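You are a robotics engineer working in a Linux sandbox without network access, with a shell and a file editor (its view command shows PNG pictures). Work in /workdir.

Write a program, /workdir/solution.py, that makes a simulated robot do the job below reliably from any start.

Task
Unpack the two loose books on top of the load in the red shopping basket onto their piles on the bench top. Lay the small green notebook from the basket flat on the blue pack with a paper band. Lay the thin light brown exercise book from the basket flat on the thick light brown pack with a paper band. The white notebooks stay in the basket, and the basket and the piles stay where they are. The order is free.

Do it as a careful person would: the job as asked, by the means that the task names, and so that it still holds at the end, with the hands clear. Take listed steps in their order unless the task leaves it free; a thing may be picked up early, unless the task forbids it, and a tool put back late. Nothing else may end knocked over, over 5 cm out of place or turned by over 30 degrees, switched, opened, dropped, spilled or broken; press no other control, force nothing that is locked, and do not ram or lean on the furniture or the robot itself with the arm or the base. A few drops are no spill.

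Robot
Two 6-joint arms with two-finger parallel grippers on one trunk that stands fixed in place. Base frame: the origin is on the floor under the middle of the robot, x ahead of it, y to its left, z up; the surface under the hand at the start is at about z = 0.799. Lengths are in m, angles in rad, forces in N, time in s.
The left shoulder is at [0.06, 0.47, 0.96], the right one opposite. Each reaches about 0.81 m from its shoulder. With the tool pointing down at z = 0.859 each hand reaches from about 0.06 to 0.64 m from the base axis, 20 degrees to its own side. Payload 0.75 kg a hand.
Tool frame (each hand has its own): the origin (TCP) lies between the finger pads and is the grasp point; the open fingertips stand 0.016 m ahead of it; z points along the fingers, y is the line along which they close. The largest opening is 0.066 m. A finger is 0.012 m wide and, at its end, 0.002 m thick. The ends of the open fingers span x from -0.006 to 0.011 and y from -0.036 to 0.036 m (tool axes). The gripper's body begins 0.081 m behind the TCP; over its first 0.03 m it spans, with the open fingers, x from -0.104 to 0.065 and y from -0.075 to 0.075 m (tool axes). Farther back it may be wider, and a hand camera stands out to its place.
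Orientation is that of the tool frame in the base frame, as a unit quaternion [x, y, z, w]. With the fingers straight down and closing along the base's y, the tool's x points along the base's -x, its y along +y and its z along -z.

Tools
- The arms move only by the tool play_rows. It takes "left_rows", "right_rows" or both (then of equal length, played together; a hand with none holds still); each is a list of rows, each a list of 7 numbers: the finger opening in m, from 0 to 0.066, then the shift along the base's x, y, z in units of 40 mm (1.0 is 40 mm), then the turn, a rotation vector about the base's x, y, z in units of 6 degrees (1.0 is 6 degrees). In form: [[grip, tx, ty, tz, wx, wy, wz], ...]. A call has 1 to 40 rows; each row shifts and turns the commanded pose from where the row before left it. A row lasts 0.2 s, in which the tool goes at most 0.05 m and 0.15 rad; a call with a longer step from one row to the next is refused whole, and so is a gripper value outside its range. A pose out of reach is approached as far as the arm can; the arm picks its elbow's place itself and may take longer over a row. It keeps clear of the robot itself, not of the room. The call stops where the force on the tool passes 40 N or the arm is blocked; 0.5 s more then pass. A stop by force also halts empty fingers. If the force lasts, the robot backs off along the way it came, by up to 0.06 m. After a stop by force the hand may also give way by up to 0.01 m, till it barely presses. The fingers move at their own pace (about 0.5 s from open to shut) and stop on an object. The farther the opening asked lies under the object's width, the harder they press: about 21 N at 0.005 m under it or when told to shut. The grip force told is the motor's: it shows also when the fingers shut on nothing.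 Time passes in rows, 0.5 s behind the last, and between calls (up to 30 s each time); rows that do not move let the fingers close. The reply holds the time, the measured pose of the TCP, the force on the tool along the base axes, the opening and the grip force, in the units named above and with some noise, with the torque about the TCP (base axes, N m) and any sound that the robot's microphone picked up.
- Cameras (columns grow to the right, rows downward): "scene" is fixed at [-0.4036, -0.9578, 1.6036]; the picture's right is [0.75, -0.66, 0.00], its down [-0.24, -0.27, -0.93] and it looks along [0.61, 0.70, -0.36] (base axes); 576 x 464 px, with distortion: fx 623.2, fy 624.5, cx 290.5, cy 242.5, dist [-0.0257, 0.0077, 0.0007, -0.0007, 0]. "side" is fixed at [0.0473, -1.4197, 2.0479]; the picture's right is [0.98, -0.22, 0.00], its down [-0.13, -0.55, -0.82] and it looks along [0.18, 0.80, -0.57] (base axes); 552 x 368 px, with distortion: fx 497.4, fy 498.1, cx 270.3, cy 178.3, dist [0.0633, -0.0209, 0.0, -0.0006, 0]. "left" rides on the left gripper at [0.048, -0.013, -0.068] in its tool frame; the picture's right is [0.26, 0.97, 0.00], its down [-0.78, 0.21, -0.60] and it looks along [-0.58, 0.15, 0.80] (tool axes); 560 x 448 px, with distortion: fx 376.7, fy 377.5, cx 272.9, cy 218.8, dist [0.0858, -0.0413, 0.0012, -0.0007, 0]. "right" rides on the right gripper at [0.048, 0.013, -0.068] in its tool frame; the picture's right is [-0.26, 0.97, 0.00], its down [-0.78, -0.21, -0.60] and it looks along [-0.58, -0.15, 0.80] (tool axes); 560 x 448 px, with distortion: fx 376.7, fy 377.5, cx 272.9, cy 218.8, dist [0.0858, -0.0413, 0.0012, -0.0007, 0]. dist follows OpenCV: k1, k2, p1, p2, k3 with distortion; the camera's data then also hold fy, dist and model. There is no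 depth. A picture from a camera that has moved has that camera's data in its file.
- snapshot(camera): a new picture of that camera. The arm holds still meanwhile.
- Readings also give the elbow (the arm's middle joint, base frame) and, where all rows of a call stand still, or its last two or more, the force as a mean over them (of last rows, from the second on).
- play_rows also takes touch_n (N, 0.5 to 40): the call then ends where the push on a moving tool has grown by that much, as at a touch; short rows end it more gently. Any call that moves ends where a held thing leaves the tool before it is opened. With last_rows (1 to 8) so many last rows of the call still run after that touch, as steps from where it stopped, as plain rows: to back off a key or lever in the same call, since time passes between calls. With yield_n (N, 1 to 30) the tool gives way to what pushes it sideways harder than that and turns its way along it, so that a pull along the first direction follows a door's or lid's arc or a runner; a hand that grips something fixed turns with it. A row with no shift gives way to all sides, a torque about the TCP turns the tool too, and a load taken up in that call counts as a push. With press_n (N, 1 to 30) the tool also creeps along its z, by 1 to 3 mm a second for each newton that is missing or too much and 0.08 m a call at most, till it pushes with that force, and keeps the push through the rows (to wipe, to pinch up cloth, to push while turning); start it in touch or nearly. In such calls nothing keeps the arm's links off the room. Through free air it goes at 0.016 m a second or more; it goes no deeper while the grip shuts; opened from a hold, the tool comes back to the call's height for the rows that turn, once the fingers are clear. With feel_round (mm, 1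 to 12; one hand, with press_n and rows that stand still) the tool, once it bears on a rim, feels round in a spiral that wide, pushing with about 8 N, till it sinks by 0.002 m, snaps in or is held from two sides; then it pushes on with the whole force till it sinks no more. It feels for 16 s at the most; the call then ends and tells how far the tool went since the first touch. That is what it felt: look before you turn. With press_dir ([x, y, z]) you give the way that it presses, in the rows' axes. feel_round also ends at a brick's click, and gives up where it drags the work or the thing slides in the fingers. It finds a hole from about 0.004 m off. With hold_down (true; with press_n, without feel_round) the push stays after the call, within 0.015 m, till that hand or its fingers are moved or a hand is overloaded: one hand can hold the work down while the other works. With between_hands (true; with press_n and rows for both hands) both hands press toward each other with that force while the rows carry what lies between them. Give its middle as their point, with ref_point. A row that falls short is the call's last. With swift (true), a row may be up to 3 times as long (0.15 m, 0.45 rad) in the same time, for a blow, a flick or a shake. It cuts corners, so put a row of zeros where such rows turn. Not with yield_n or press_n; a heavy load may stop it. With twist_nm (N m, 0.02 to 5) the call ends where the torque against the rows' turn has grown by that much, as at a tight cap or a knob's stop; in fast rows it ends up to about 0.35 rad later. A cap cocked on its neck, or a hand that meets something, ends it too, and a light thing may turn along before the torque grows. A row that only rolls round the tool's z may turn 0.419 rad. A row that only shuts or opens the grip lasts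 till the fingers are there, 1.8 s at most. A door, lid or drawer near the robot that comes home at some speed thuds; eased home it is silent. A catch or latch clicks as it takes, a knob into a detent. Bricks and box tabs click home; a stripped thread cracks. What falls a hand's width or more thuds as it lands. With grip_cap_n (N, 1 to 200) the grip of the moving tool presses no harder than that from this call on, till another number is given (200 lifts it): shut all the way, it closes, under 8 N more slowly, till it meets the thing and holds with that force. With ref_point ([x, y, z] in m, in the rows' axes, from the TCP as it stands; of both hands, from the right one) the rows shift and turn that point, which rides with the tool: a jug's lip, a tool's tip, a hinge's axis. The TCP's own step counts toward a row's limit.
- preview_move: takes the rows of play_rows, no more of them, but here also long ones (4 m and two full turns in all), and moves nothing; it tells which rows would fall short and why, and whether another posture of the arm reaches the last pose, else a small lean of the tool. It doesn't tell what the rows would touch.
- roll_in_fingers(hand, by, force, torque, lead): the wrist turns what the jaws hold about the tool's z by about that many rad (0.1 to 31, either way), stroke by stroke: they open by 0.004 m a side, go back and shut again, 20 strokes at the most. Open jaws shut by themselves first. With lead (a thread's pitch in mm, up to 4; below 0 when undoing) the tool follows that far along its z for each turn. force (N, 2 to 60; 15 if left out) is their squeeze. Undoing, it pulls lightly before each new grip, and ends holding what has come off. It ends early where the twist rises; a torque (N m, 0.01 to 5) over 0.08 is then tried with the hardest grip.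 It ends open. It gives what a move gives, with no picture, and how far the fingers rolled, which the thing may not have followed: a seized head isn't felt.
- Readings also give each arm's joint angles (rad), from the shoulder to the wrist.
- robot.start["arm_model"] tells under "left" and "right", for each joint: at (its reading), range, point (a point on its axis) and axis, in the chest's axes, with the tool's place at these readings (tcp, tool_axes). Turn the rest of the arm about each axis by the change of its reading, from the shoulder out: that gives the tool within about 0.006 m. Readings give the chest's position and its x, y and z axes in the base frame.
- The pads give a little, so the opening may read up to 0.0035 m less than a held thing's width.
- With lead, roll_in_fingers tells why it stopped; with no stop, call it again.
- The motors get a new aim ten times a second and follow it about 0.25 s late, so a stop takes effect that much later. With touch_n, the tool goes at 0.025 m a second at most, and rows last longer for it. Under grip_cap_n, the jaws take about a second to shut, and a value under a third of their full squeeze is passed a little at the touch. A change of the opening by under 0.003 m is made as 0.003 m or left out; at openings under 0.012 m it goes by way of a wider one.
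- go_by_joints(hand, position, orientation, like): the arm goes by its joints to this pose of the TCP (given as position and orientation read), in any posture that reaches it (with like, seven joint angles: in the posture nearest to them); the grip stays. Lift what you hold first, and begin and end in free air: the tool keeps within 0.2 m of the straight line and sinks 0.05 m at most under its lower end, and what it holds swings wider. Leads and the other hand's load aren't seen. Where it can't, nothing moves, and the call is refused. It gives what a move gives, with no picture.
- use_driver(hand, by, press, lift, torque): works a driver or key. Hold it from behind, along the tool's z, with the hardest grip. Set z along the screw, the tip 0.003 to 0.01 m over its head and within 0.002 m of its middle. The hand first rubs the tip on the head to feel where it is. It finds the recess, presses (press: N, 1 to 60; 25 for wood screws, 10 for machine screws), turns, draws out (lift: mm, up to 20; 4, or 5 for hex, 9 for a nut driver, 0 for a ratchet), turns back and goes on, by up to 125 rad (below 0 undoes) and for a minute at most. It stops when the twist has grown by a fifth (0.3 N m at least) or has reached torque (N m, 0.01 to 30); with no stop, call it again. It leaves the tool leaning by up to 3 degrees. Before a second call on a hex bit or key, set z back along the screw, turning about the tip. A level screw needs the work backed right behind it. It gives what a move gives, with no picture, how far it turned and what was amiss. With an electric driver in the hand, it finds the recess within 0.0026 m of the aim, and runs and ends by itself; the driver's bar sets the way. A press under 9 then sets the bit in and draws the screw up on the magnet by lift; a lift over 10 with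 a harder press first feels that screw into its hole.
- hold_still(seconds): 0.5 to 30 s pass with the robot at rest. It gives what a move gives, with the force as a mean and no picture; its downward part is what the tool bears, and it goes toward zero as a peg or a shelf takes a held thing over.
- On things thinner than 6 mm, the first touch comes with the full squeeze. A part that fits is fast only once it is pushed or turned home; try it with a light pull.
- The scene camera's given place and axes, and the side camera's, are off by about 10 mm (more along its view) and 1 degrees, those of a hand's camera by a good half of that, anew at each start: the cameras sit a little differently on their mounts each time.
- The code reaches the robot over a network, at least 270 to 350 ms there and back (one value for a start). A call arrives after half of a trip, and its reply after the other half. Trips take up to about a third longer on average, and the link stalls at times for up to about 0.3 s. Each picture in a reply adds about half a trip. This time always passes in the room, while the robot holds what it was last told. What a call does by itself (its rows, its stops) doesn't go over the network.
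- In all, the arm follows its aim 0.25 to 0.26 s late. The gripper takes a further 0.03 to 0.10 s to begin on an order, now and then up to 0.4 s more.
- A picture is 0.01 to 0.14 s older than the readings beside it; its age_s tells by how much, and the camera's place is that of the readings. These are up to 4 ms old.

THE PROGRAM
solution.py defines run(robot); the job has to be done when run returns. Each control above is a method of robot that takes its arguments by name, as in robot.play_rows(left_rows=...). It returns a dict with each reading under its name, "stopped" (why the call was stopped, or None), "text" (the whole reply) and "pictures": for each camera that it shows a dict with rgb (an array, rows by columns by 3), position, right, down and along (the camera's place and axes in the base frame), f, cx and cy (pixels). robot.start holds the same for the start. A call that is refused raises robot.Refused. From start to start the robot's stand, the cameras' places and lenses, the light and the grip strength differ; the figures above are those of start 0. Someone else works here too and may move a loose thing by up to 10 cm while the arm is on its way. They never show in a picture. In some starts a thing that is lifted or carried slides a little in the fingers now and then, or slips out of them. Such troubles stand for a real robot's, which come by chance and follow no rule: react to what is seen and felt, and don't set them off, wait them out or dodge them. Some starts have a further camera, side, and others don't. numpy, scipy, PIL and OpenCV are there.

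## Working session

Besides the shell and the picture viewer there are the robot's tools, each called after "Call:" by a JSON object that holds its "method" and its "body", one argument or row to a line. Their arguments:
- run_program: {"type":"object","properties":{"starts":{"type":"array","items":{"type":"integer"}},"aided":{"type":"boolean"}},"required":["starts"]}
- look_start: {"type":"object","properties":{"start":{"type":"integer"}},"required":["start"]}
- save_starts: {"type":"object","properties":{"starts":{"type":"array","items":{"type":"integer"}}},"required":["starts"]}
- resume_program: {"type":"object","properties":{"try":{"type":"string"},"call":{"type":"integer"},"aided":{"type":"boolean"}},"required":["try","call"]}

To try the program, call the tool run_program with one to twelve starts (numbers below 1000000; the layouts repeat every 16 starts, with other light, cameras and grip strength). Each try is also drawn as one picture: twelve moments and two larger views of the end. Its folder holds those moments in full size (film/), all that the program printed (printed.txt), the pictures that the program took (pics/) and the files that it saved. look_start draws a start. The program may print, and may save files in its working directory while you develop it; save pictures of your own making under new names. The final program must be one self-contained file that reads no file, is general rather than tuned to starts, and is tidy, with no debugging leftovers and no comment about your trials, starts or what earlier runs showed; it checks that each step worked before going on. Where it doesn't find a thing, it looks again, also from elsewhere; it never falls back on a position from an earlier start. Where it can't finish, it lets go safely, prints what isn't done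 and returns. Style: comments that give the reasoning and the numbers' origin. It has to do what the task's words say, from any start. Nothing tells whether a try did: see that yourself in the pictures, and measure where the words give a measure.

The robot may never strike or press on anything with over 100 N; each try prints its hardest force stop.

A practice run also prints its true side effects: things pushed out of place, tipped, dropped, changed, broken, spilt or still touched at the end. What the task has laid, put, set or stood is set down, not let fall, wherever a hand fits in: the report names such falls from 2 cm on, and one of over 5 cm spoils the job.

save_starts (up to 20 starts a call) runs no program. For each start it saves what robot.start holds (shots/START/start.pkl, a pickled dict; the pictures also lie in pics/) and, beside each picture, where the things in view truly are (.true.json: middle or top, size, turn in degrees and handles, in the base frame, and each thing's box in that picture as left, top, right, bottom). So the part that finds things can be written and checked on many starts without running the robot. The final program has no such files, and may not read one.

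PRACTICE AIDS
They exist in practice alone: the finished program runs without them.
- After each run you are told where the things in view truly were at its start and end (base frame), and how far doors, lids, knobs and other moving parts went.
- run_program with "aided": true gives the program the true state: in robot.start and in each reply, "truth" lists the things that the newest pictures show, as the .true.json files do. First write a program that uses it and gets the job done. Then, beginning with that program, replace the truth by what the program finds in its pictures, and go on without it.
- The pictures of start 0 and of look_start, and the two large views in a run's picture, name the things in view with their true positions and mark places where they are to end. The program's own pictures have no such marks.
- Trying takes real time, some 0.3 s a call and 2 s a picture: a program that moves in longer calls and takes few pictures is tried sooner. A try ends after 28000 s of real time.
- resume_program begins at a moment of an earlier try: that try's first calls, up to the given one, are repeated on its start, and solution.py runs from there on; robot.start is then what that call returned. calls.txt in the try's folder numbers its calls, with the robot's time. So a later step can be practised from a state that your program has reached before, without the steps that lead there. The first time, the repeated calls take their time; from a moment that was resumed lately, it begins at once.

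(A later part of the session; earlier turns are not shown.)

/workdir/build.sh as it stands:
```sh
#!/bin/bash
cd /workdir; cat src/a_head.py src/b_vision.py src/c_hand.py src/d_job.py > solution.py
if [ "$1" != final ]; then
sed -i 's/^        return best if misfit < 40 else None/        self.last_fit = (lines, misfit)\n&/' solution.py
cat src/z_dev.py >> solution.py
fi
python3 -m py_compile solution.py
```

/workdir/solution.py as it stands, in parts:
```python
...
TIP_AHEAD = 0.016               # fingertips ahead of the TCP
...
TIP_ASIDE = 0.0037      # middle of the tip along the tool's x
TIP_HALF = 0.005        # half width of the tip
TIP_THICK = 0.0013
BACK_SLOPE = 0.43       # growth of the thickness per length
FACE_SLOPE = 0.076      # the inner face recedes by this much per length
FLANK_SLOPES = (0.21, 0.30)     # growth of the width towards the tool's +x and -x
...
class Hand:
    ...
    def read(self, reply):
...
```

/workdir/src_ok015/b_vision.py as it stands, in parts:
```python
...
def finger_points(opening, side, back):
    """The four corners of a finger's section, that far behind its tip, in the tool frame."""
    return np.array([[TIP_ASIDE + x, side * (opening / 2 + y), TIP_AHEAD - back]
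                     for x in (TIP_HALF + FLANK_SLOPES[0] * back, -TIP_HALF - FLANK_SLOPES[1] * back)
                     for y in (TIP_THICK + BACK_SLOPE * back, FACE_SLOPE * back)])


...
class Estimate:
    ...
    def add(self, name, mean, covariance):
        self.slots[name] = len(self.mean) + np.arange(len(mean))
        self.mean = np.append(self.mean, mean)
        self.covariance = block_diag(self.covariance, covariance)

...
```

```bash
cd /workdir && sed -n 420,735p solution.py
```

```text
        self.model = robot.start["arm_model"][name]
        self.chest = np.array(robot.start["chest position"])
        self.shoulder = self.chest + self.model["point"][1]
        self.grip = WIDE
        # The errors are mostly offsets of the joints, largest in the wrist. What is left is
        # a shift (base axes) and a turn (tool axes).
        spread = [0.3 * DEG] * 3 + [1.7 * DEG] * 3 + [0.003] * 3 + [0.6 * DEG] * 3
        estimate.add(name, np.zeros(12), np.diag(np.square(spread)))
        self.joints = np.array(robot.start[name + "_joint angles"])
        self.read(robot.start)
        self.told_place, self.told_axes = self.read_place, self.read_axes
        first = Picture(robot.start["pictures"][name])
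        self.given_seat = self.read_axes.T @ (first.place - self.read_place)
        self.camera_axes = self.read_axes.T @ first.axes
        self.seat = self.given_seat
        self.finger_pictures = [first]

    def read(self, reply):
        joints = np.array(reply[self.name + "_joint angles"])
        # Play and sag change as the arm moves: about 1.3 mm and 0.2 degrees over one radian.
        wander = np.sqrt(np.linalg.norm(joints - self.joints))
        self.estimate.loosen(self.name, wander * np.repeat([0, 0, 0.0013, 0.2 * DEG], 3))
        self.joints = joints
        self.read_place = np.array(reply[self.name + "_position"])
        self.read_axes = Rotation.from_quat(reply[self.name + "_orientation"]).as_matrix()
        self.opening = reply[self.name + "_opening"]
        self.jacobian = self.forward(joints)[2]
        if reply.get("stopped"):
            self.told_place, self.told_axes = self.read_place, self.read_axes
            raise Trouble("the %s arm was stopped: %s" % (self.name, reply["stopped"]))

    # Kinematics

    def forward(self, joints):
        """Place and axes of the TCP at these joint angles, and the Jacobian."""
        axes, shift, hinges = np.eye(3), self.chest, []
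        for i in MOVING:
            point, axis = np.array(self.model["point"][i]), unit(np.array(self.model["axis"][i]))
            hinges.append((shift + axes @ point, axes @ axis))
            swing = turn(axis * (joints[i] - self.model["at"][i]))
            shift, axes = shift + axes @ (point - swing @ point), axes @ swing
        place = shift + axes @ self.model["tcp"]
        jacobian = np.array([[*np.cross(axis, place - point), *axis] for point, axis in hinges]).T
        tool = Rotation.from_matrix(np.transpose(self.model["tool_axes"])).as_matrix()
        return place, axes @ tool, jacobian

    def inverse(self, tip, axes, like, room=0.04):
        """Joint readings that truly give this pose, or None if it is not within reach with
        that much room left in every joint."""
        errors = self.estimate[self.name]
        place, axes = tip - axes @ TIP - errors[6:9], axes @ turn(-errors[9:])
        joints = np.array(like, float)
        for _ in range(60):
            here, facing, jacobian = self.forward(joints)
            miss = np.append(place - here, turn_between(facing, axes))
            if np.abs(miss).max() < 2e-4:
                break
            step = np.linalg.solve(jacobian.T @ jacobian + 1e-4 * np.eye(6), jacobian.T @ miss)
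            joints[MOVING] += step / max(1, np.abs(step).max() / 0.3)
        else:
            return None
        joints[MOVING] -= errors[:6]
        low, high = np.transpose(self.model["range"])
        left = np.minimum(joints - low, high - joints)[MOVING].min()
        # A nearly straight elbow gains little reach by turning, so it needs much more room.
        return joints if left > room and joints[3] > 7 * room else None

    def tcp(self, errors):
        """True place and axes of the TCP, given the errors of the readings."""
        twist = self.jacobian @ errors[:6]
        return (self.read_place + twist[:3] + errors[6:9],
                turn(twist[3:]) @ self.read_axes @ turn(errors[9:]))

    @property
    def axes(self):
        return self.tcp(self.estimate[self.name])[1]

    @property
    def tip(self):
        place, axes = self.tcp(self.estimate[self.name])
        return place + axes @ TIP

    @property
    def reaches_ahead(self):
        """Whether the arm is in the posture AHEAD, as the sign of the wrist's bend tells."""
        return self.joints[5] < 0

    def level(self, yaw, pitch=0.0, roll=0.0):
        """Tool axes pointing along yaw and down by pitch. Without roll one finger lies over
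        the other, and the camera is on the upper side of the grip."""
        ahead = np.cos(pitch) * heading(yaw) - np.sin(pitch) * UP
        aside = self.inward * heading(yaw + np.pi / 2)
        return turn(self.inward * roll * ahead) @ np.column_stack(
            [aside, np.cross(ahead, aside), ahead])

    # Motion

    def play(self, openings, twists):
        """Plays rows of an opening and a twist (shift and turn) each."""
        for twist in twists:
            self.told_place = self.told_place + twist[:3]
            self.told_axes = turn(twist[3:]) @ self.told_axes
        rows = np.column_stack([openings, twists / np.repeat([0.04, 6 * DEG], 3)]).tolist()
        for first in range(0, len(rows), 40):
            reply = self.robot.play_rows(**{self.name + "_rows": rows[first:first + 40]})
            self.read(reply)
            if "approached as far as the arm can" in reply["text"]:
                raise Trouble("the %s arm fell short" % self.name)

    def slack(self, twist):
        """The step of the command that takes up the friction of the joints that a move reverses.

        Without it the tool would sink or rise by up to 2 cm before the shoulder breaks loose.
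        """
        to_joints = np.linalg.pinv(self.jacobian, 1e-2)
        lead = to_joints @ np.append(self.told_place - self.read_place,
                                     turn_between(self.read_axes, self.told_axes))
        halfway = self.joints.copy()
        halfway[MOVING] += to_joints @ twist / 2
        way = (np.linalg.pinv(self.forward(halfway)[2], 1e-2) @ twist)[1:3]
        # The leads of command over reading at which shoulder and elbow slide, either way. The
        # shoulder's friction grows with its load, and so with the wrist's distance.
        wrist = self.read_place - 0.2 * self.read_axes[:, 2] - self.shoulder
        low, high = (-0.093 * np.linalg.norm(wrist[:2]), -0.014), (-0.005, 0.001)
        missing = np.where(way > 0, high, low) - np.clip(lead[1:3], low, high)
        return self.jacobian[:, 1:3] @ (missing * (np.abs(way) > 0.003))

    def shift(self, shift, spin=(0, 0, 0), pace=0.02, grip=None):
        """A straight move by pace metres a row, during which the fingers go evenly to grip."""
        twist = np.append(shift, spin)
        count = int(max(np.linalg.norm(shift) / pace, np.linalg.norm(spin) / 0.1)) + 1
        openings = np.linspace(self.grip, self.grip if grip is None else grip, count + 1)
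        self.grip = openings[-1]
        self.play(openings, np.array([self.slack(twist)] + count * [twist / count]))

        self.grip = opening
        self.play(2 * [opening], np.zeros((2, 6)))

    def move(self, tip, axes=None, pace=0.02, grip=None):
        """A straight move. It starts from the readings, so it also takes out the sag."""
        spin = np.zeros(3) if axes is None else turn_between(self.axes, axes)
        lever = self.axes @ TIP
        self.shift(tip - self.tip + lever - turn(spin) @ lever, spin, pace, grip)

    def settle(self, tip, axes=None, within=0.002, tries=4, pace=0.02):
        """Repeats a move till the joints' friction no longer holds the tool off its goal."""
        for repeat in range(tries):
            self.move(tip, axes, pace)
            miss = tip - self.tip
            if (np.abs(miss) < within).all():
                return
            # Friction alone leaves a few millimetres; more means that something is in the way.
            if repeat and np.linalg.norm(miss) > 0.012:
                self.shift(self.read_place - self.told_place)
                raise Trouble("the %s hand is held up" % self.name)

    def first_in_reach(self, options, pose, like):
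        """The first of the options whose pose leaves the joints room for corrections."""
        for option in options:
            if self.inverse(*pose(option), like, room=0.1) is not None:
                return option
        raise Trouble("the %s arm does not reach" % self.name)

    def swing(self, joints):
        """Goes to joint angles along a straight line in joint space."""
        place, axes, _ = self.forward(joints)
        try:
            reply = self.robot.go_by_joints(
                hand=self.name, position=place.tolist(), like=joints.tolist(),
                orientation=Rotation.from_matrix(axes).as_quat().tolist())
        except self.robot.Refused:
            # Long swings are refused for bulging too far; their halves bulge less.
            if np.abs(joints - self.joints).max() < 0.2:
                raise
            self.swing((joints + self.joints) / 2)
            self.swing(joints)
        else:
            self.told_place, self.told_axes = place, axes
            self.read(reply)

    def go(self, tip, axes, like=None):
        joints = self.inverse(tip, axes, self.joints if like is None else like)
        if joints is None:
            raise Trouble("a pose is out of the %s arm's reach" % self.name)
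        self.swing(joints)

    # Seeing

    def viewpoint(self, target, axes, distance):
        """The tip's place from which the target shows between and above the open fingers."""
        sight = axes @ self.camera_axes @ unit(np.array([-0.03 * self.inward, -0.18, 1]))
        return target - distance * sight + axes @ (TIP - self.seat)

    def aim(self, target, distance, yaw, pitch, roll=0.0, like=None):
        """Points the camera at the target, from as near to the pose asked as the arm reaches.

        Tells whether there was such a pose.
        """
        changes = product((0, -1, 1, -2, 2, -3, 3), (0, 1, 2), (0, -1, 1, -2))
        for sideways, steeper, farther in sorted(changes, key=np.linalg.norm):
            axes = self.level(yaw + 8 * DEG * sideways, pitch + 6 * DEG * steeper, roll)
            joints = self.inverse(self.viewpoint(target, axes, distance * 1.08 ** farther), axes,
                                  self.joints if like is None else like)
            if joints is not None:
                self.swing(joints)
                return True
        return False

    def snapshot(self):
        picture = Picture(self.robot.snapshot(camera=self.name)["pictures"][self.name])
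        # The picture carries the newest reading of the pose.
        self.read_axes = picture.axes @ self.camera_axes.T
        self.read_place = picture.place - self.read_axes @ self.given_seat
        if self.grip == WIDE and len(self.finger_pictures) < 3:
            self.finger_pictures.append(picture)
            self.seat = seat_of_camera(self.finger_pictures, self.given_seat, self.camera_axes)
        for side in (-1, 1):
            points = np.vstack([finger_points(self.opening, side, back) for back in (0, 0.07)])
            picture.hide((points - self.seat) @ self.camera_axes)
        return picture

    def camera(self, errors):
        place, axes = self.tcp(errors)
        return place + axes @ self.seat, axes @ self.camera_axes

    def seen(self, errors, numbers):
        """A cover's corners in the camera's frame."""
        place, axes = self.camera(errors)
        return (Cover(numbers).corners() - place) @ axes

    def fit(self, estimate, thing, picture, fewest):
        """Refines the estimate by the cover's edges in this picture; fewest of them must show.

        Returns None if the cover is not where the estimate has it.
        """
        names = (self.name, thing.name)
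        eye, cover = self.camera(estimate[self.name])[0], Cover(estimate[thing.name])
        edges = plain_edges(thing, cover, eye)
        # An edge is found to about a pixel, but the books of a pack lie some 2 mm out of line.
        ragged = 0.002 * thing.banded * picture.lens[0, 0] / np.linalg.norm(cover.middle - eye)

        def misses(lines, noise=1.0):
            """Distances in pixels from the ends of the lines to the cover's edges."""
            def function(errors, numbers):
                corners = self.seen(errors, numbers)
                planes = np.cross(corners, np.roll(corners, -1, axis=0))
                planes *= picture.lens[0, 0] / np.linalg.norm(planes[:, :2], axis=1)[:, None]
                return np.concatenate([ends @ planes[k] for k, ends in lines.items()]) / noise
            return function

        best = estimate
        for last in (False, False, True):
            corners = self.seen(best[self.name], best[thing.name])
            likeness = picture.likeness(thing, corners)
            lines, lost = {}, 0
            for k in edges:
                pixels = picture.edge_pixels(corners[k], corners[(k + 1) % 4])
                if len(pixels) < 8:
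                    continue
                _, slope = best.slope(names, misses({k: picture.rays(pixels[[0, -1]])}))
                doubt = np.sqrt(np.diag(slope @ best.covariance @ slope.T).max())
                ends, support = picture.find_edge(pixels, int(min(8 + 3 * doubt, 35)), likeness)
                due = sample(picture.clear, pixels).sum()
                if ends is not None and support > 0.3 * due:
                    lines[k] = ends
                elif due >= 15:
                    lost += 1
            if len(lines) < fewest or (last and lost > thing.banded):
                return None
            best, misfit = estimate.updated(names, misses(lines, np.hypot(1, ragged)))
        # Eight residuals at the most: a chi-square of 40 is far beyond what noise explains.
        return best if misfit < 40 else None

    def track(self, thing, fewest=2, ignore=None):
        """Takes a picture; tells whether the thing is still in place, and refines that place.

        ignore holds the corners of an area in which its edges cannot be made out.
        """
        picture = self.snapshot()
        if ignore is not None:
            place, axes = self.camera(self.estimate[self.name])
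            picture.hide((ignore - place) @ axes)
        return self.adopt(self.fit(self.estimate, thing, picture, fewest))

    def spot(self, thing):
        """Takes a picture and searches all of it; tells whether the thing was found."""
        picture = self.snapshot()
        known = thing.name in self.estimate
        size = self.estimate[thing.name][6:] if known else np.array([thing.length, thing.width])
        for numbers in candidates(picture, *self.camera(self.estimate[self.name]), thing, *size):
            if thing.length < 1.1 * thing.width:
                numbers[5] = wrap(numbers[5], np.pi / 2)
            trial = self.estimate.copy()
            if not known:
                # Sizes vary mostly by a common factor.
                trial.add(thing.name, numbers, block_diag(
                    np.zeros((6, 6)),
                    thing.doubt ** 2 * (np.outer(size, size) + 0.2 * np.diag(size ** 2))))
            trial.relocate(thing, numbers[:3], numbers[5], 0.05, 0.05)
            if self.adopt(self.fit(trial, thing, picture, fewest=3)):
                return True
        return False

    def adopt(self, fitted):
        if fitted is not None:
            self.estimate.take(fitted)
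        return fitted is not None


# ---------------------------------------------------------------- the job

class Errand:
    """One hand takes one book from the basket to its pack.

    The books are wider than the grip, so they are taken by their faces where they stick out
```

```bash
cd /workdir && sed -n 735,1140p solution.py; awk 'length>100{print FILENAME": "FNR": "length}' solution.py; python3 -m pyflakes solution.py 2>&1 | head
```

```text
    The books are wider than the grip, so they are taken by their faces where they stick out
    over the load, and set down with that end sticking out over the pack. A push on the edge
    then brings them home.
    """

    STANDOFF = 0.012    # fingertips to pack; its edge is known to about half of that
    SUPPORT = 0.030     # a book's middle comes this far inside the pack's edge, so as not to tip
    PUSH_GAP = 0.010    # a push ends this far short of the pack, to spare it and the basket
    CENTRED = 0.012     # a book that is within this of where the push aims needs no other

    def __init__(self, hand, book, pack):
        self.hand, self.book, self.pack = hand, book, pack
        self.estimate, self.inward = hand.estimate, hand.inward
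        self.place = "free"     # the hand is at the "load", at the "pile" or in "free" air
        self.trail = []         # the poses through which the book has gone in to the pack
        self.laid = False       # the book has left the hand over the pack
        self.retry = False      # the book may no longer lie as it did at first
        self.limit = None       # the farthest point to which the fingertips may go over the load
        self.depth = 0.0        # how far the fingers reach over the book
        self.skew = 0.0         # yaw of the tool against the book
        self.askew = 0.0        # yaw of the book against the pack as it is set down

    @property
    def pile(self):
        """The pack, with its length leading from this arm's side towards the basket."""
        return Cover(self.estimate[self.pack.name], self.inward * np.pi / 2)

    @property
    def loose(self):
        """The book, with its length leading away from the hand."""
        return Cover(self.estimate[self.book.name], self.pile.yaw if self.laid else 0.0)

    @property
    def offset(self):
        return np.linalg.norm((self.loose.middle - self.pile.middle)[:2])

    @property
    def holding(self):
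        return self.hand.grip == 0 and self.hand.opening > self.book.thick / 2

    def check_hold(self):
        if not self.holding:
            raise Trouble("the %s is not in the grip" % self.book.name)

    # Two waypoints, nearer to the robot than the basket and higher than its load. The wrist
    # changes from one posture to the other between them.

    def to_side(self):
        self.hand.go(np.array([0.34, -self.inward * 0.47, LOAD + 0.06]),
                     self.hand.level(self.inward * 55 * DEG), INWARD)
        self.place = "free"

    def to_middle(self):
        self.hand.go(np.array([0.29, -self.inward * 0.25, LOAD + 0.08]),
                     self.hand.level(self.inward * 10 * DEG), AHEAD)
        self.place = "free"

    # Finding

    def find_pack(self):
        """Searches this arm's side of the bench; tells whether the pack is there."""
        hand, inward = self.hand, self.inward
        self.to_side()
        for (y, yaw, pitch), x in product(((0.32, 70, 35), (0.34, 50, 50), (0.45, 70, 35)),
                                          (0.47, 0.39, 0.55)):
            hand.aim(np.array([x, -inward * y, PILES]), 0.37,
                     inward * yaw * DEG, pitch * DEG, ON_TOP)
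            before = self.estimate.copy()
            found = hand.spot(self.pack) and self.measure_pack()
            if found:
                break
            self.estimate.take(before)
        self.to_side()
        return found

    def measure_pack(self):
        """Views from steep to flat give the pack's height, and bear out that it is one."""
        hand, seen = self.hand, 0
        for distance, aside, pitch in ((0.36, 30, 50), (0.33, 10, 20), (0.27, 10, 5)):
            yaw = self.pile.yaw - self.inward * aside * DEG
            if hand.aim(self.pile.middle, distance, yaw, pitch * DEG, ON_TOP):
                seen += hand.track(self.pack)
        return seen >= 2

    def find_book(self):
        hand = self.hand
        self.to_middle()
        for (yaw, pitch), (x, y) in product(((42, 32), (25, 42)),
                                            ((0.5, 0), (0.58, 0), (0.48, 0.1), (0.48, -0.1))):
            if hand.aim(np.array([x, y, LOAD]), 0.33, self.inward * yaw * DEG, pitch * DEG):
                if hand.spot(self.book):
                    return
        raise Trouble("the %s is not to be seen on the load" % self.book.name)

    def confirm(self):
        if not self.hand.track(self.book):
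            raise Trouble("the %s is not where it was" % self.book.name)
        if self.limit is None or not self.retry:
            # The books stick out by 2.5 cm and more, the upper, thicker one farthest.
            self.limit = self.at_edge(0.015 + 1.2 * self.book.thick, 0)

    # Picking up

    def at_edge(self, depth, above, aside=0.0):
        """A point that far in from the middle of the book's near edge."""
        return self.loose.point(depth - self.loose.length / 2, -self.inward * aside, above)

    def facing(self, skew):
        return self.hand.level(self.loose.yaw + skew)

    def approach(self):
        """Comes up to the book's near edge, and looks on the way whether it is still there."""
        hand, inward = self.hand, self.inward
        hand.aim(self.loose.point(-0.03), 0.23, self.loose.yaw + inward * 33 * DEG, 25 * DEG)
        self.confirm()
        # Square on is best, but a tool that points more along the arm reaches farther.
        angles = inward * DEG * np.arange(0, 31, 3)
        self.skew = hand.first_in_reach(
            angles, lambda skew: (self.at_edge(0.03, 0.06), self.facing(skew)), AHEAD)
        self.askew = hand.first_in_reach(
            -angles, lambda askew: self.laying(0.06, 0, askew), INWARD)
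        hand.go(self.at_edge(-0.05, 0.04, 0.03), self.facing(inward * 13 * DEG))
        self.confirm()
        self.place, self.depth = "load", -0.03
        hand.settle(self.at_edge(self.depth, 0.012), self.facing(self.skew), within=0.004)
        self.confirm()

    def straddle(self, depth):
        """Takes the open fingers to that depth, one over and one under the book."""
        hand, thick = self.hand, self.book.thick
        # The basket's rim is close below, so most of the play goes above the book.
        opening = thick + 0.018
        above = opening / 2 - thick - (0.002 + 0.3 * thick)
        hand.move(self.at_edge(self.depth, above), self.facing(self.skew), 0.004, opening)
        # The play is only a few millimetres, so the height is put right every 2 cm.
        stages = int(abs(depth - self.depth) / 0.02) + 1
        for self.depth in np.linspace(self.depth, depth, stages + 1)[1:]:
            hand.settle(self.at_edge(self.depth, above), self.facing(self.skew),
                        within=np.array([0.003, 0.004, 0.0015]), pace=0.008, tries=3)

    def pinch(self, depth):
        self.straddle(depth)
        self.hand.set_grip(0)
        self.check_hold()
        if self.hand.opening > self.book.thick + 0.003:
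            self.limit = self.at_edge(depth - 0.007, 0)
            raise Trouble("the grip has caught more than the %s" % self.book.name)

    def draw_out(self, distance):
        """Lifts the book clear of what lies under it, and sets it down that much nearer."""
        hand, cover = self.hand, self.loose
        hand.move(self.at_edge(self.depth, 0.010), pace=0.005)
        self.estimate.relocate(self.book, cover.point(-distance), cover.yaw, 0.004, 0)
        hand.settle(self.at_edge(self.depth, 0.010), within=0.004, pace=0.008)
        self.put_down()

    def put_down(self):
        self.check_hold()
        self.hand.settle(self.at_edge(self.depth, -self.book.thick / 2), pace=0.005, tries=2)

    def lift(self):
        self.hand.shift(0.02 * UP, pace=0.006)
        self.hand.shift(0.04 * UP, pace=0.01)
        self.check_hold()

    def pick_up(self):
        """Held only by the little that sticks out, a book levers the fingers apart. So it is
        drawn out first, and then taken as near to its middle as setting it down allows."""
        self.find_book()
        self.approach()
        room = (self.limit - self.at_edge(0, 0)) @ self.loose.axes[:, 0]
        deep = self.loose.length / 2 - self.STANDOFF - self.SUPPORT
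        if room < 0.008:
            raise Trouble("the %s no longer sticks out over the load" % self.book.name)
        self.pinch(min(room, deep))
        if room < deep - 0.008:
            self.draw_out(deep - room)
            self.pinch(deep)
        self.lift()

    # Laying down

    def laying(self, above, outward, askew):
        """The pose that holds the book that far above its place on the pack, with the whole arm
        swung outward about its base. Moving in by that joint alone keeps the height steady."""
        hand, pile = self.hand, self.pile
        tip = pile.point(-pile.length / 2 - self.STANDOFF, 0, above + self.book.thick / 2)
        tip -= hand.shoulder
        swing = turn(-self.inward * outward / np.linalg.norm(tip[:2]) * UP)
        return hand.shoulder + swing @ tip, swing @ hand.level(pile.yaw + self.skew + askew)

    def carry(self):
        for leg in (self.to_middle, self.to_side):
            leg()
            self.check_hold()

    def slide_in(self):
        """The basket's rim and handle hang over the inner half of the pack. So the book comes
        down with its far end over the outer quarter, and goes in under them 2 cm high."""
        outward = self.loose.length - self.depth - self.STANDOFF - self.pile.length / 4
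        self.trail = [self.laying(0.15, outward + 0.02, self.askew - self.inward * 10 * DEG)]
        self.hand.go(*self.trail[0])
        self.check_hold()
        self.place = "pile"
        for above, share in ((0.05, 1), (0.02, 1), (0.02, 0.5), (0.02, 0)):
            pose = self.laying(above, share * outward, self.askew)
            self.hand.settle(*pose, within=0.004, pace=0.012)
            self.trail.append(pose)
            self.check_hold()

    def set_down(self):
        """Lowers the book till the pack bears it, and opens the fingers round it."""
        hand = self.hand
        # The aim lies under the pack's top by as much as that may be misjudged. The arm is soft,
        # so this presses with a few newtons only, and its reading then tells the true height.
        goal, axes = self.laying(-0.006, 0, self.askew)
        hand.move(goal, axes, pace=0.004)
        self.check_hold()
        self.note_laid(0.012)
        # The next pack down is close under the lower finger, so the hand rises while it opens.
        # That leaves 5 mm under the book and 3 cm over it.
        clear = hand.tip + 0.013 * UP
        hand.grip = self.book.thick
        hand.shift((clear - goal) * UP, pace=0.003, grip=self.book.thick + 0.036)
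        if abs((clear - hand.tip)[2]) > 0.002:
            hand.shift((clear - hand.tip) * UP)

    def note_laid(self, doubt):
        pile, yaw = self.pile, self.pile.yaw + self.askew
        x, y, _ = self.hand.tip + (self.loose.length / 2 - self.depth) * heading(yaw)
        self.estimate.relocate(
            self.book, [x, y, pile.middle[2] + self.book.thick], yaw, doubt, 0.004)
        self.laid = True

    def withdraw(self):
        hand = self.hand
        above = (hand.tip - self.laying(0, 0, self.askew)[0])[2]
        # The wedge-shaped lower finger gains room as it comes out, and sinks away from the book.
        hand.move(*self.laying(above - 0.006, self.depth + 0.025, self.askew), pace=0.01)
        hand.move(*self.laying(0.07, self.depth + 0.04, self.askew), grip=WIDE)
        self.place = "free"

    # Pushing home

    def track_laid(self, fewest):
        if self.book.hue is not self.pack.hue:
            return self.hand.track(self.book, fewest)
        # Only the edge that sticks out is sure to show against another colour.
        pile = self.pile
        ignore = pile.corners() + 0.01 * heading(pile.yaw) * [[1], [1], [0], [0]]
        return self.hand.track(self.book, 1, ignore)

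    def look_at_laid(self):
        """Makes sure that the book lies level at the height of the pack's top, and finds where."""
        for distance, aside, pitch in ((0.30, 10, 20), (0.36, 30, 45), (0.33, 35, 20)):
            yaw = self.pile.yaw - self.inward * aside * DEG
            if self.hand.aim(self.pile.point(-0.04), distance, yaw, pitch * DEG, ON_TOP):
                if self.track_laid(fewest=2):
                    return
        raise Trouble("the %s is not seen lying on the %s" % (self.book.name, self.pack.name))

    def stroke(self):
        """Where the middle of the book's near edge is, and the shift that it still needs."""
        pile, cover = self.pile, self.loose
        along, across, _ = (cover.middle - pile.middle) @ pile.axes
        start = along - cover.length / 2
        distance = max(0, -start - max(cover.length / 2, pile.length / 2 + self.PUSH_GAP))
        # Two fingers steer a book as long as the line of the push through its middle passes
        # between them, which allows a slant of about one in four.
        sideways = np.clip(-across, -distance / 4, distance / 4)
        return pile.point(start, across), pile.axes @ [distance, sideways, 0]

    def push(self):
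        """Pushes the book's edge with both open fingers, which also squares it."""
        hand = self.hand
        ahead = heading(self.pile.yaw)
        edge, _ = self.stroke()
        hover = edge - 0.025 * ahead + 0.04 * UP
        # Steep fingers meet the edge with upright flanks, which the book cannot climb.
        axes = hand.first_in_reach(
            (hand.level(self.pile.yaw, pitch * DEG, ON_TOP) for pitch in (65, 75, 55)),
            lambda axes: (hover, axes), hand.joints)
        hand.go(hover, axes)
        # A look from here takes out what the readings are off in this posture.
        if not self.track_laid(fewest=1):
            raise Trouble("the %s's edge is not before the fingers" % self.book.name)
        edge, shift = self.stroke()
        # The tips go 8 mm under the book; the flanks then touch it 3 mm ahead of them.
        start = edge - 0.008 * UP - 0.003 * ahead
        self.place = "pile"
        hand.settle(start - 0.02 * ahead, axes, within=0.004)
        self.estimate.relocate(self.book, self.loose.middle + shift, self.pile.yaw, 0.012, 0)
        for share in (0.6, 1):
            hand.settle(start + share * shift, axes, within=0.003, tries=2, pace=0.006)
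        self.leave_pile()

    def leave_pile(self):
        self.hand.shift(-0.025 * heading(self.pile.yaw), pace=0.01)
        self.hand.shift(0.06 * UP)
        self.place = "free"

    def square_up(self):
        self.look_at_laid()
        for _ in range(3):
            if np.linalg.norm(self.stroke()[1]) > self.CENTRED:
                self.push()
                self.look_at_laid()
        if self.offset > self.SUPPORT:
            raise Trouble("the %s lies too far off the pack's middle" % self.book.name)

    # The whole errand

    def attempt(self):
        if not self.laid:
            if self.retry and not self.find_pack():
                raise Trouble("the %s is no longer to be seen" % self.pack.name)
            self.pick_up()
            self.carry()
            self.slide_in()
            self.set_down()
            self.withdraw()
        self.square_up()
        self.to_side()

    def recover(self):
        """Leaves the hand empty at a waypoint. A book that it holds goes back onto the load."""
        hand = self.hand
        self.retry = True
        if self.holding:
            self.put_back()
        if self.place == "load":
            self.leave_load()
        elif self.place == "pile":
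            if not self.laid:
                self.note_laid(0.03)
            if 0 < hand.grip < WIDE:
                self.withdraw()
            else:
                self.leave_pile()
        hand.set_grip(WIDE)
        if hand.reaches_ahead:
            self.to_middle()
        self.to_side()

    def put_back(self):
        hand = self.hand
        if self.place == "pile":
            while self.trail:
                hand.move(*self.trail.pop(), pace=0.012)
        if not hand.reaches_ahead:
            self.to_side()
        if self.place != "load":
            self.to_middle()
            hand.go(self.at_edge(self.depth, 0.06), self.facing(self.skew))
            self.place = "load"
            hand.settle(self.at_edge(self.depth, 0.015), self.facing(self.skew), within=0.003)
        self.put_down()
        self.straddle(self.depth)

    def leave_load(self):
        hand, ahead = self.hand, heading(self.loose.yaw)
        self.depth = (hand.tip - self.at_edge(0, 0)) @ ahead
        if hand.grip > 0 and self.depth > 0:
            self.straddle(-0.01)
        hand.shift(-max(self.depth + 0.04, 0.01) * ahead, pace=0.01)
        hand.shift(0.05 * UP)
        self.place = "free"

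    def works(self, step):
        try:
            return step() is not False
        except (Trouble, self.hand.robot.Refused) as trouble:
            print("Trouble: %s." % trouble)
            return False

    def run(self):
        """Tells whether the book has been seen lying on its pack."""
        for _ in range(3):
            if self.works(self.attempt):
                return True
            if not any(self.works(self.recover) for _ in range(3)):
                break
        return False


def run(robot):
    estimate = Estimate()
    hands = [Hand(robot, name, estimate) for name in ("right", "left")]
    # The notebook lies on the exercise book, so it goes first.
    for book, pack in ((NOTEBOOK, BLUE_PACK), (EXERCISE, BROWN_PACK)):
        # Each arm reaches only the pile on its own side of the basket.
        errands = (Errand(hand, book, pack) for hand in hands)
        errand = next((each for each in errands if each.works(each.find_pack)), None)
        if errand is None:
            print("Not done: the %s stays where it is; no %s was found." % (book.name, pack.name))
        elif errand.run():
            print("The %s lies on the %s, %.0f mm off its middle."
                  % (book.name, pack.name, 1000 * errand.offset))
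        else:
            print("Not done: the %s does not lie squarely on the %s." % (book.name, pack.name))
        hands.reverse()
solution.py: 298: 101
python3.13: No module named pyflakes
```

```bash
cd /workdir && grep -n "\.tilt" src/*.py; python3 - <<'E'
import re
p='src/b_vision.py'; s=open(p).read()
old='''    return np.array([[TIP_ASIDE + x, side * (opening / 2 + y), TIP_AHEAD - back]
                     for x in (TIP_HALF + FLANK_SLOPES[0] * back, -TIP_HALF - FLANK_SLOPES[1] * back)
                     for y in (TIP_THICK + BACK_SLOPE * back, FACE_SLOPE * back)])
'''
new='''    flanks = (TIP_HALF + FLANK_SLOPES[0] * back, -TIP_HALF - FLANK_SLOPES[1] * back)
    faces = (TIP_THICK + BACK_SLOPE * back, FACE_SLOPE * back)
    return np.array([[TIP_ASIDE + x, side * (opening / 2 + y), TIP_AHEAD - back]
                     for x, y in product(flanks, faces)])
'''
assert old in s
open(p,'w').write(s.replace(old,new))
E
bash build.sh final
python3 - <<'E'
import ast,re,collections
src=open('/workdir/solution.py').read()
t=ast.parse(src)
names=set()
for n in ast.walk(t):
    if isinstance(n,(ast.FunctionDef,ast.ClassDef)): names.add(n.name)
    if isinstance(n,ast.Attribute) and isinstance(n.ctx,ast.Store): names.add(n.attr)
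    if isinstance(n,ast.Name) and isinstance(n.ctx,ast.Store): names.add(n.id)
loads=collections.Counter()
for n in ast.walk(t):
    if isinstance(n,ast.Attribute) and isinstance(n.ctx,ast.Load): loads[n.attr]+=1
    if isinstance(n,ast.Name) and isinstance(n.ctx,ast.Load): loads[n.id]+=1
print([x for x in names if loads[x]==0])
# unused locals / args per function
for f in ast.walk(t):
    if isinstance(f,ast.FunctionDef):
        st={n.id for n in ast.walk(f) if isinstance(n,ast.Name) and isinstance(n.ctx,ast.Store)}|{a.arg for a in f.args.args}
        ld={n.id for n in ast.walk(f) if isinstance(n,ast.Name) and isinstance(n.ctx,ast.Load)}
        u=st-ld-{'_','self'}
        if u: print(f.name,u)
E
```

```text
src/a_head.py:69:        self.tilt = float(np.hypot(*numbers[3:5]))
['__contains__', '_', 'tilt', '__init__', '__getitem__']
```

```bash
cd /workdir && sed -i '/self.tilt = float/d' src/a_head.py && bash build.sh final && awk 'length>100' solution.py; tail -5 solution.py; md5sum solution.py; mkdir -p src_final1 && cp src/*.py src_final1/
```

```text
            print("The %s lies on the %s, %.0f mm off its middle."
                  % (book.name, pack.name, 1000 * errand.offset))
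        else:
            print("Not done: the %s does not lie squarely on the %s." % (book.name, pack.name))
        hands.reverse()
6b188569bc98905b691e40e04232ecc2  solution.py
```

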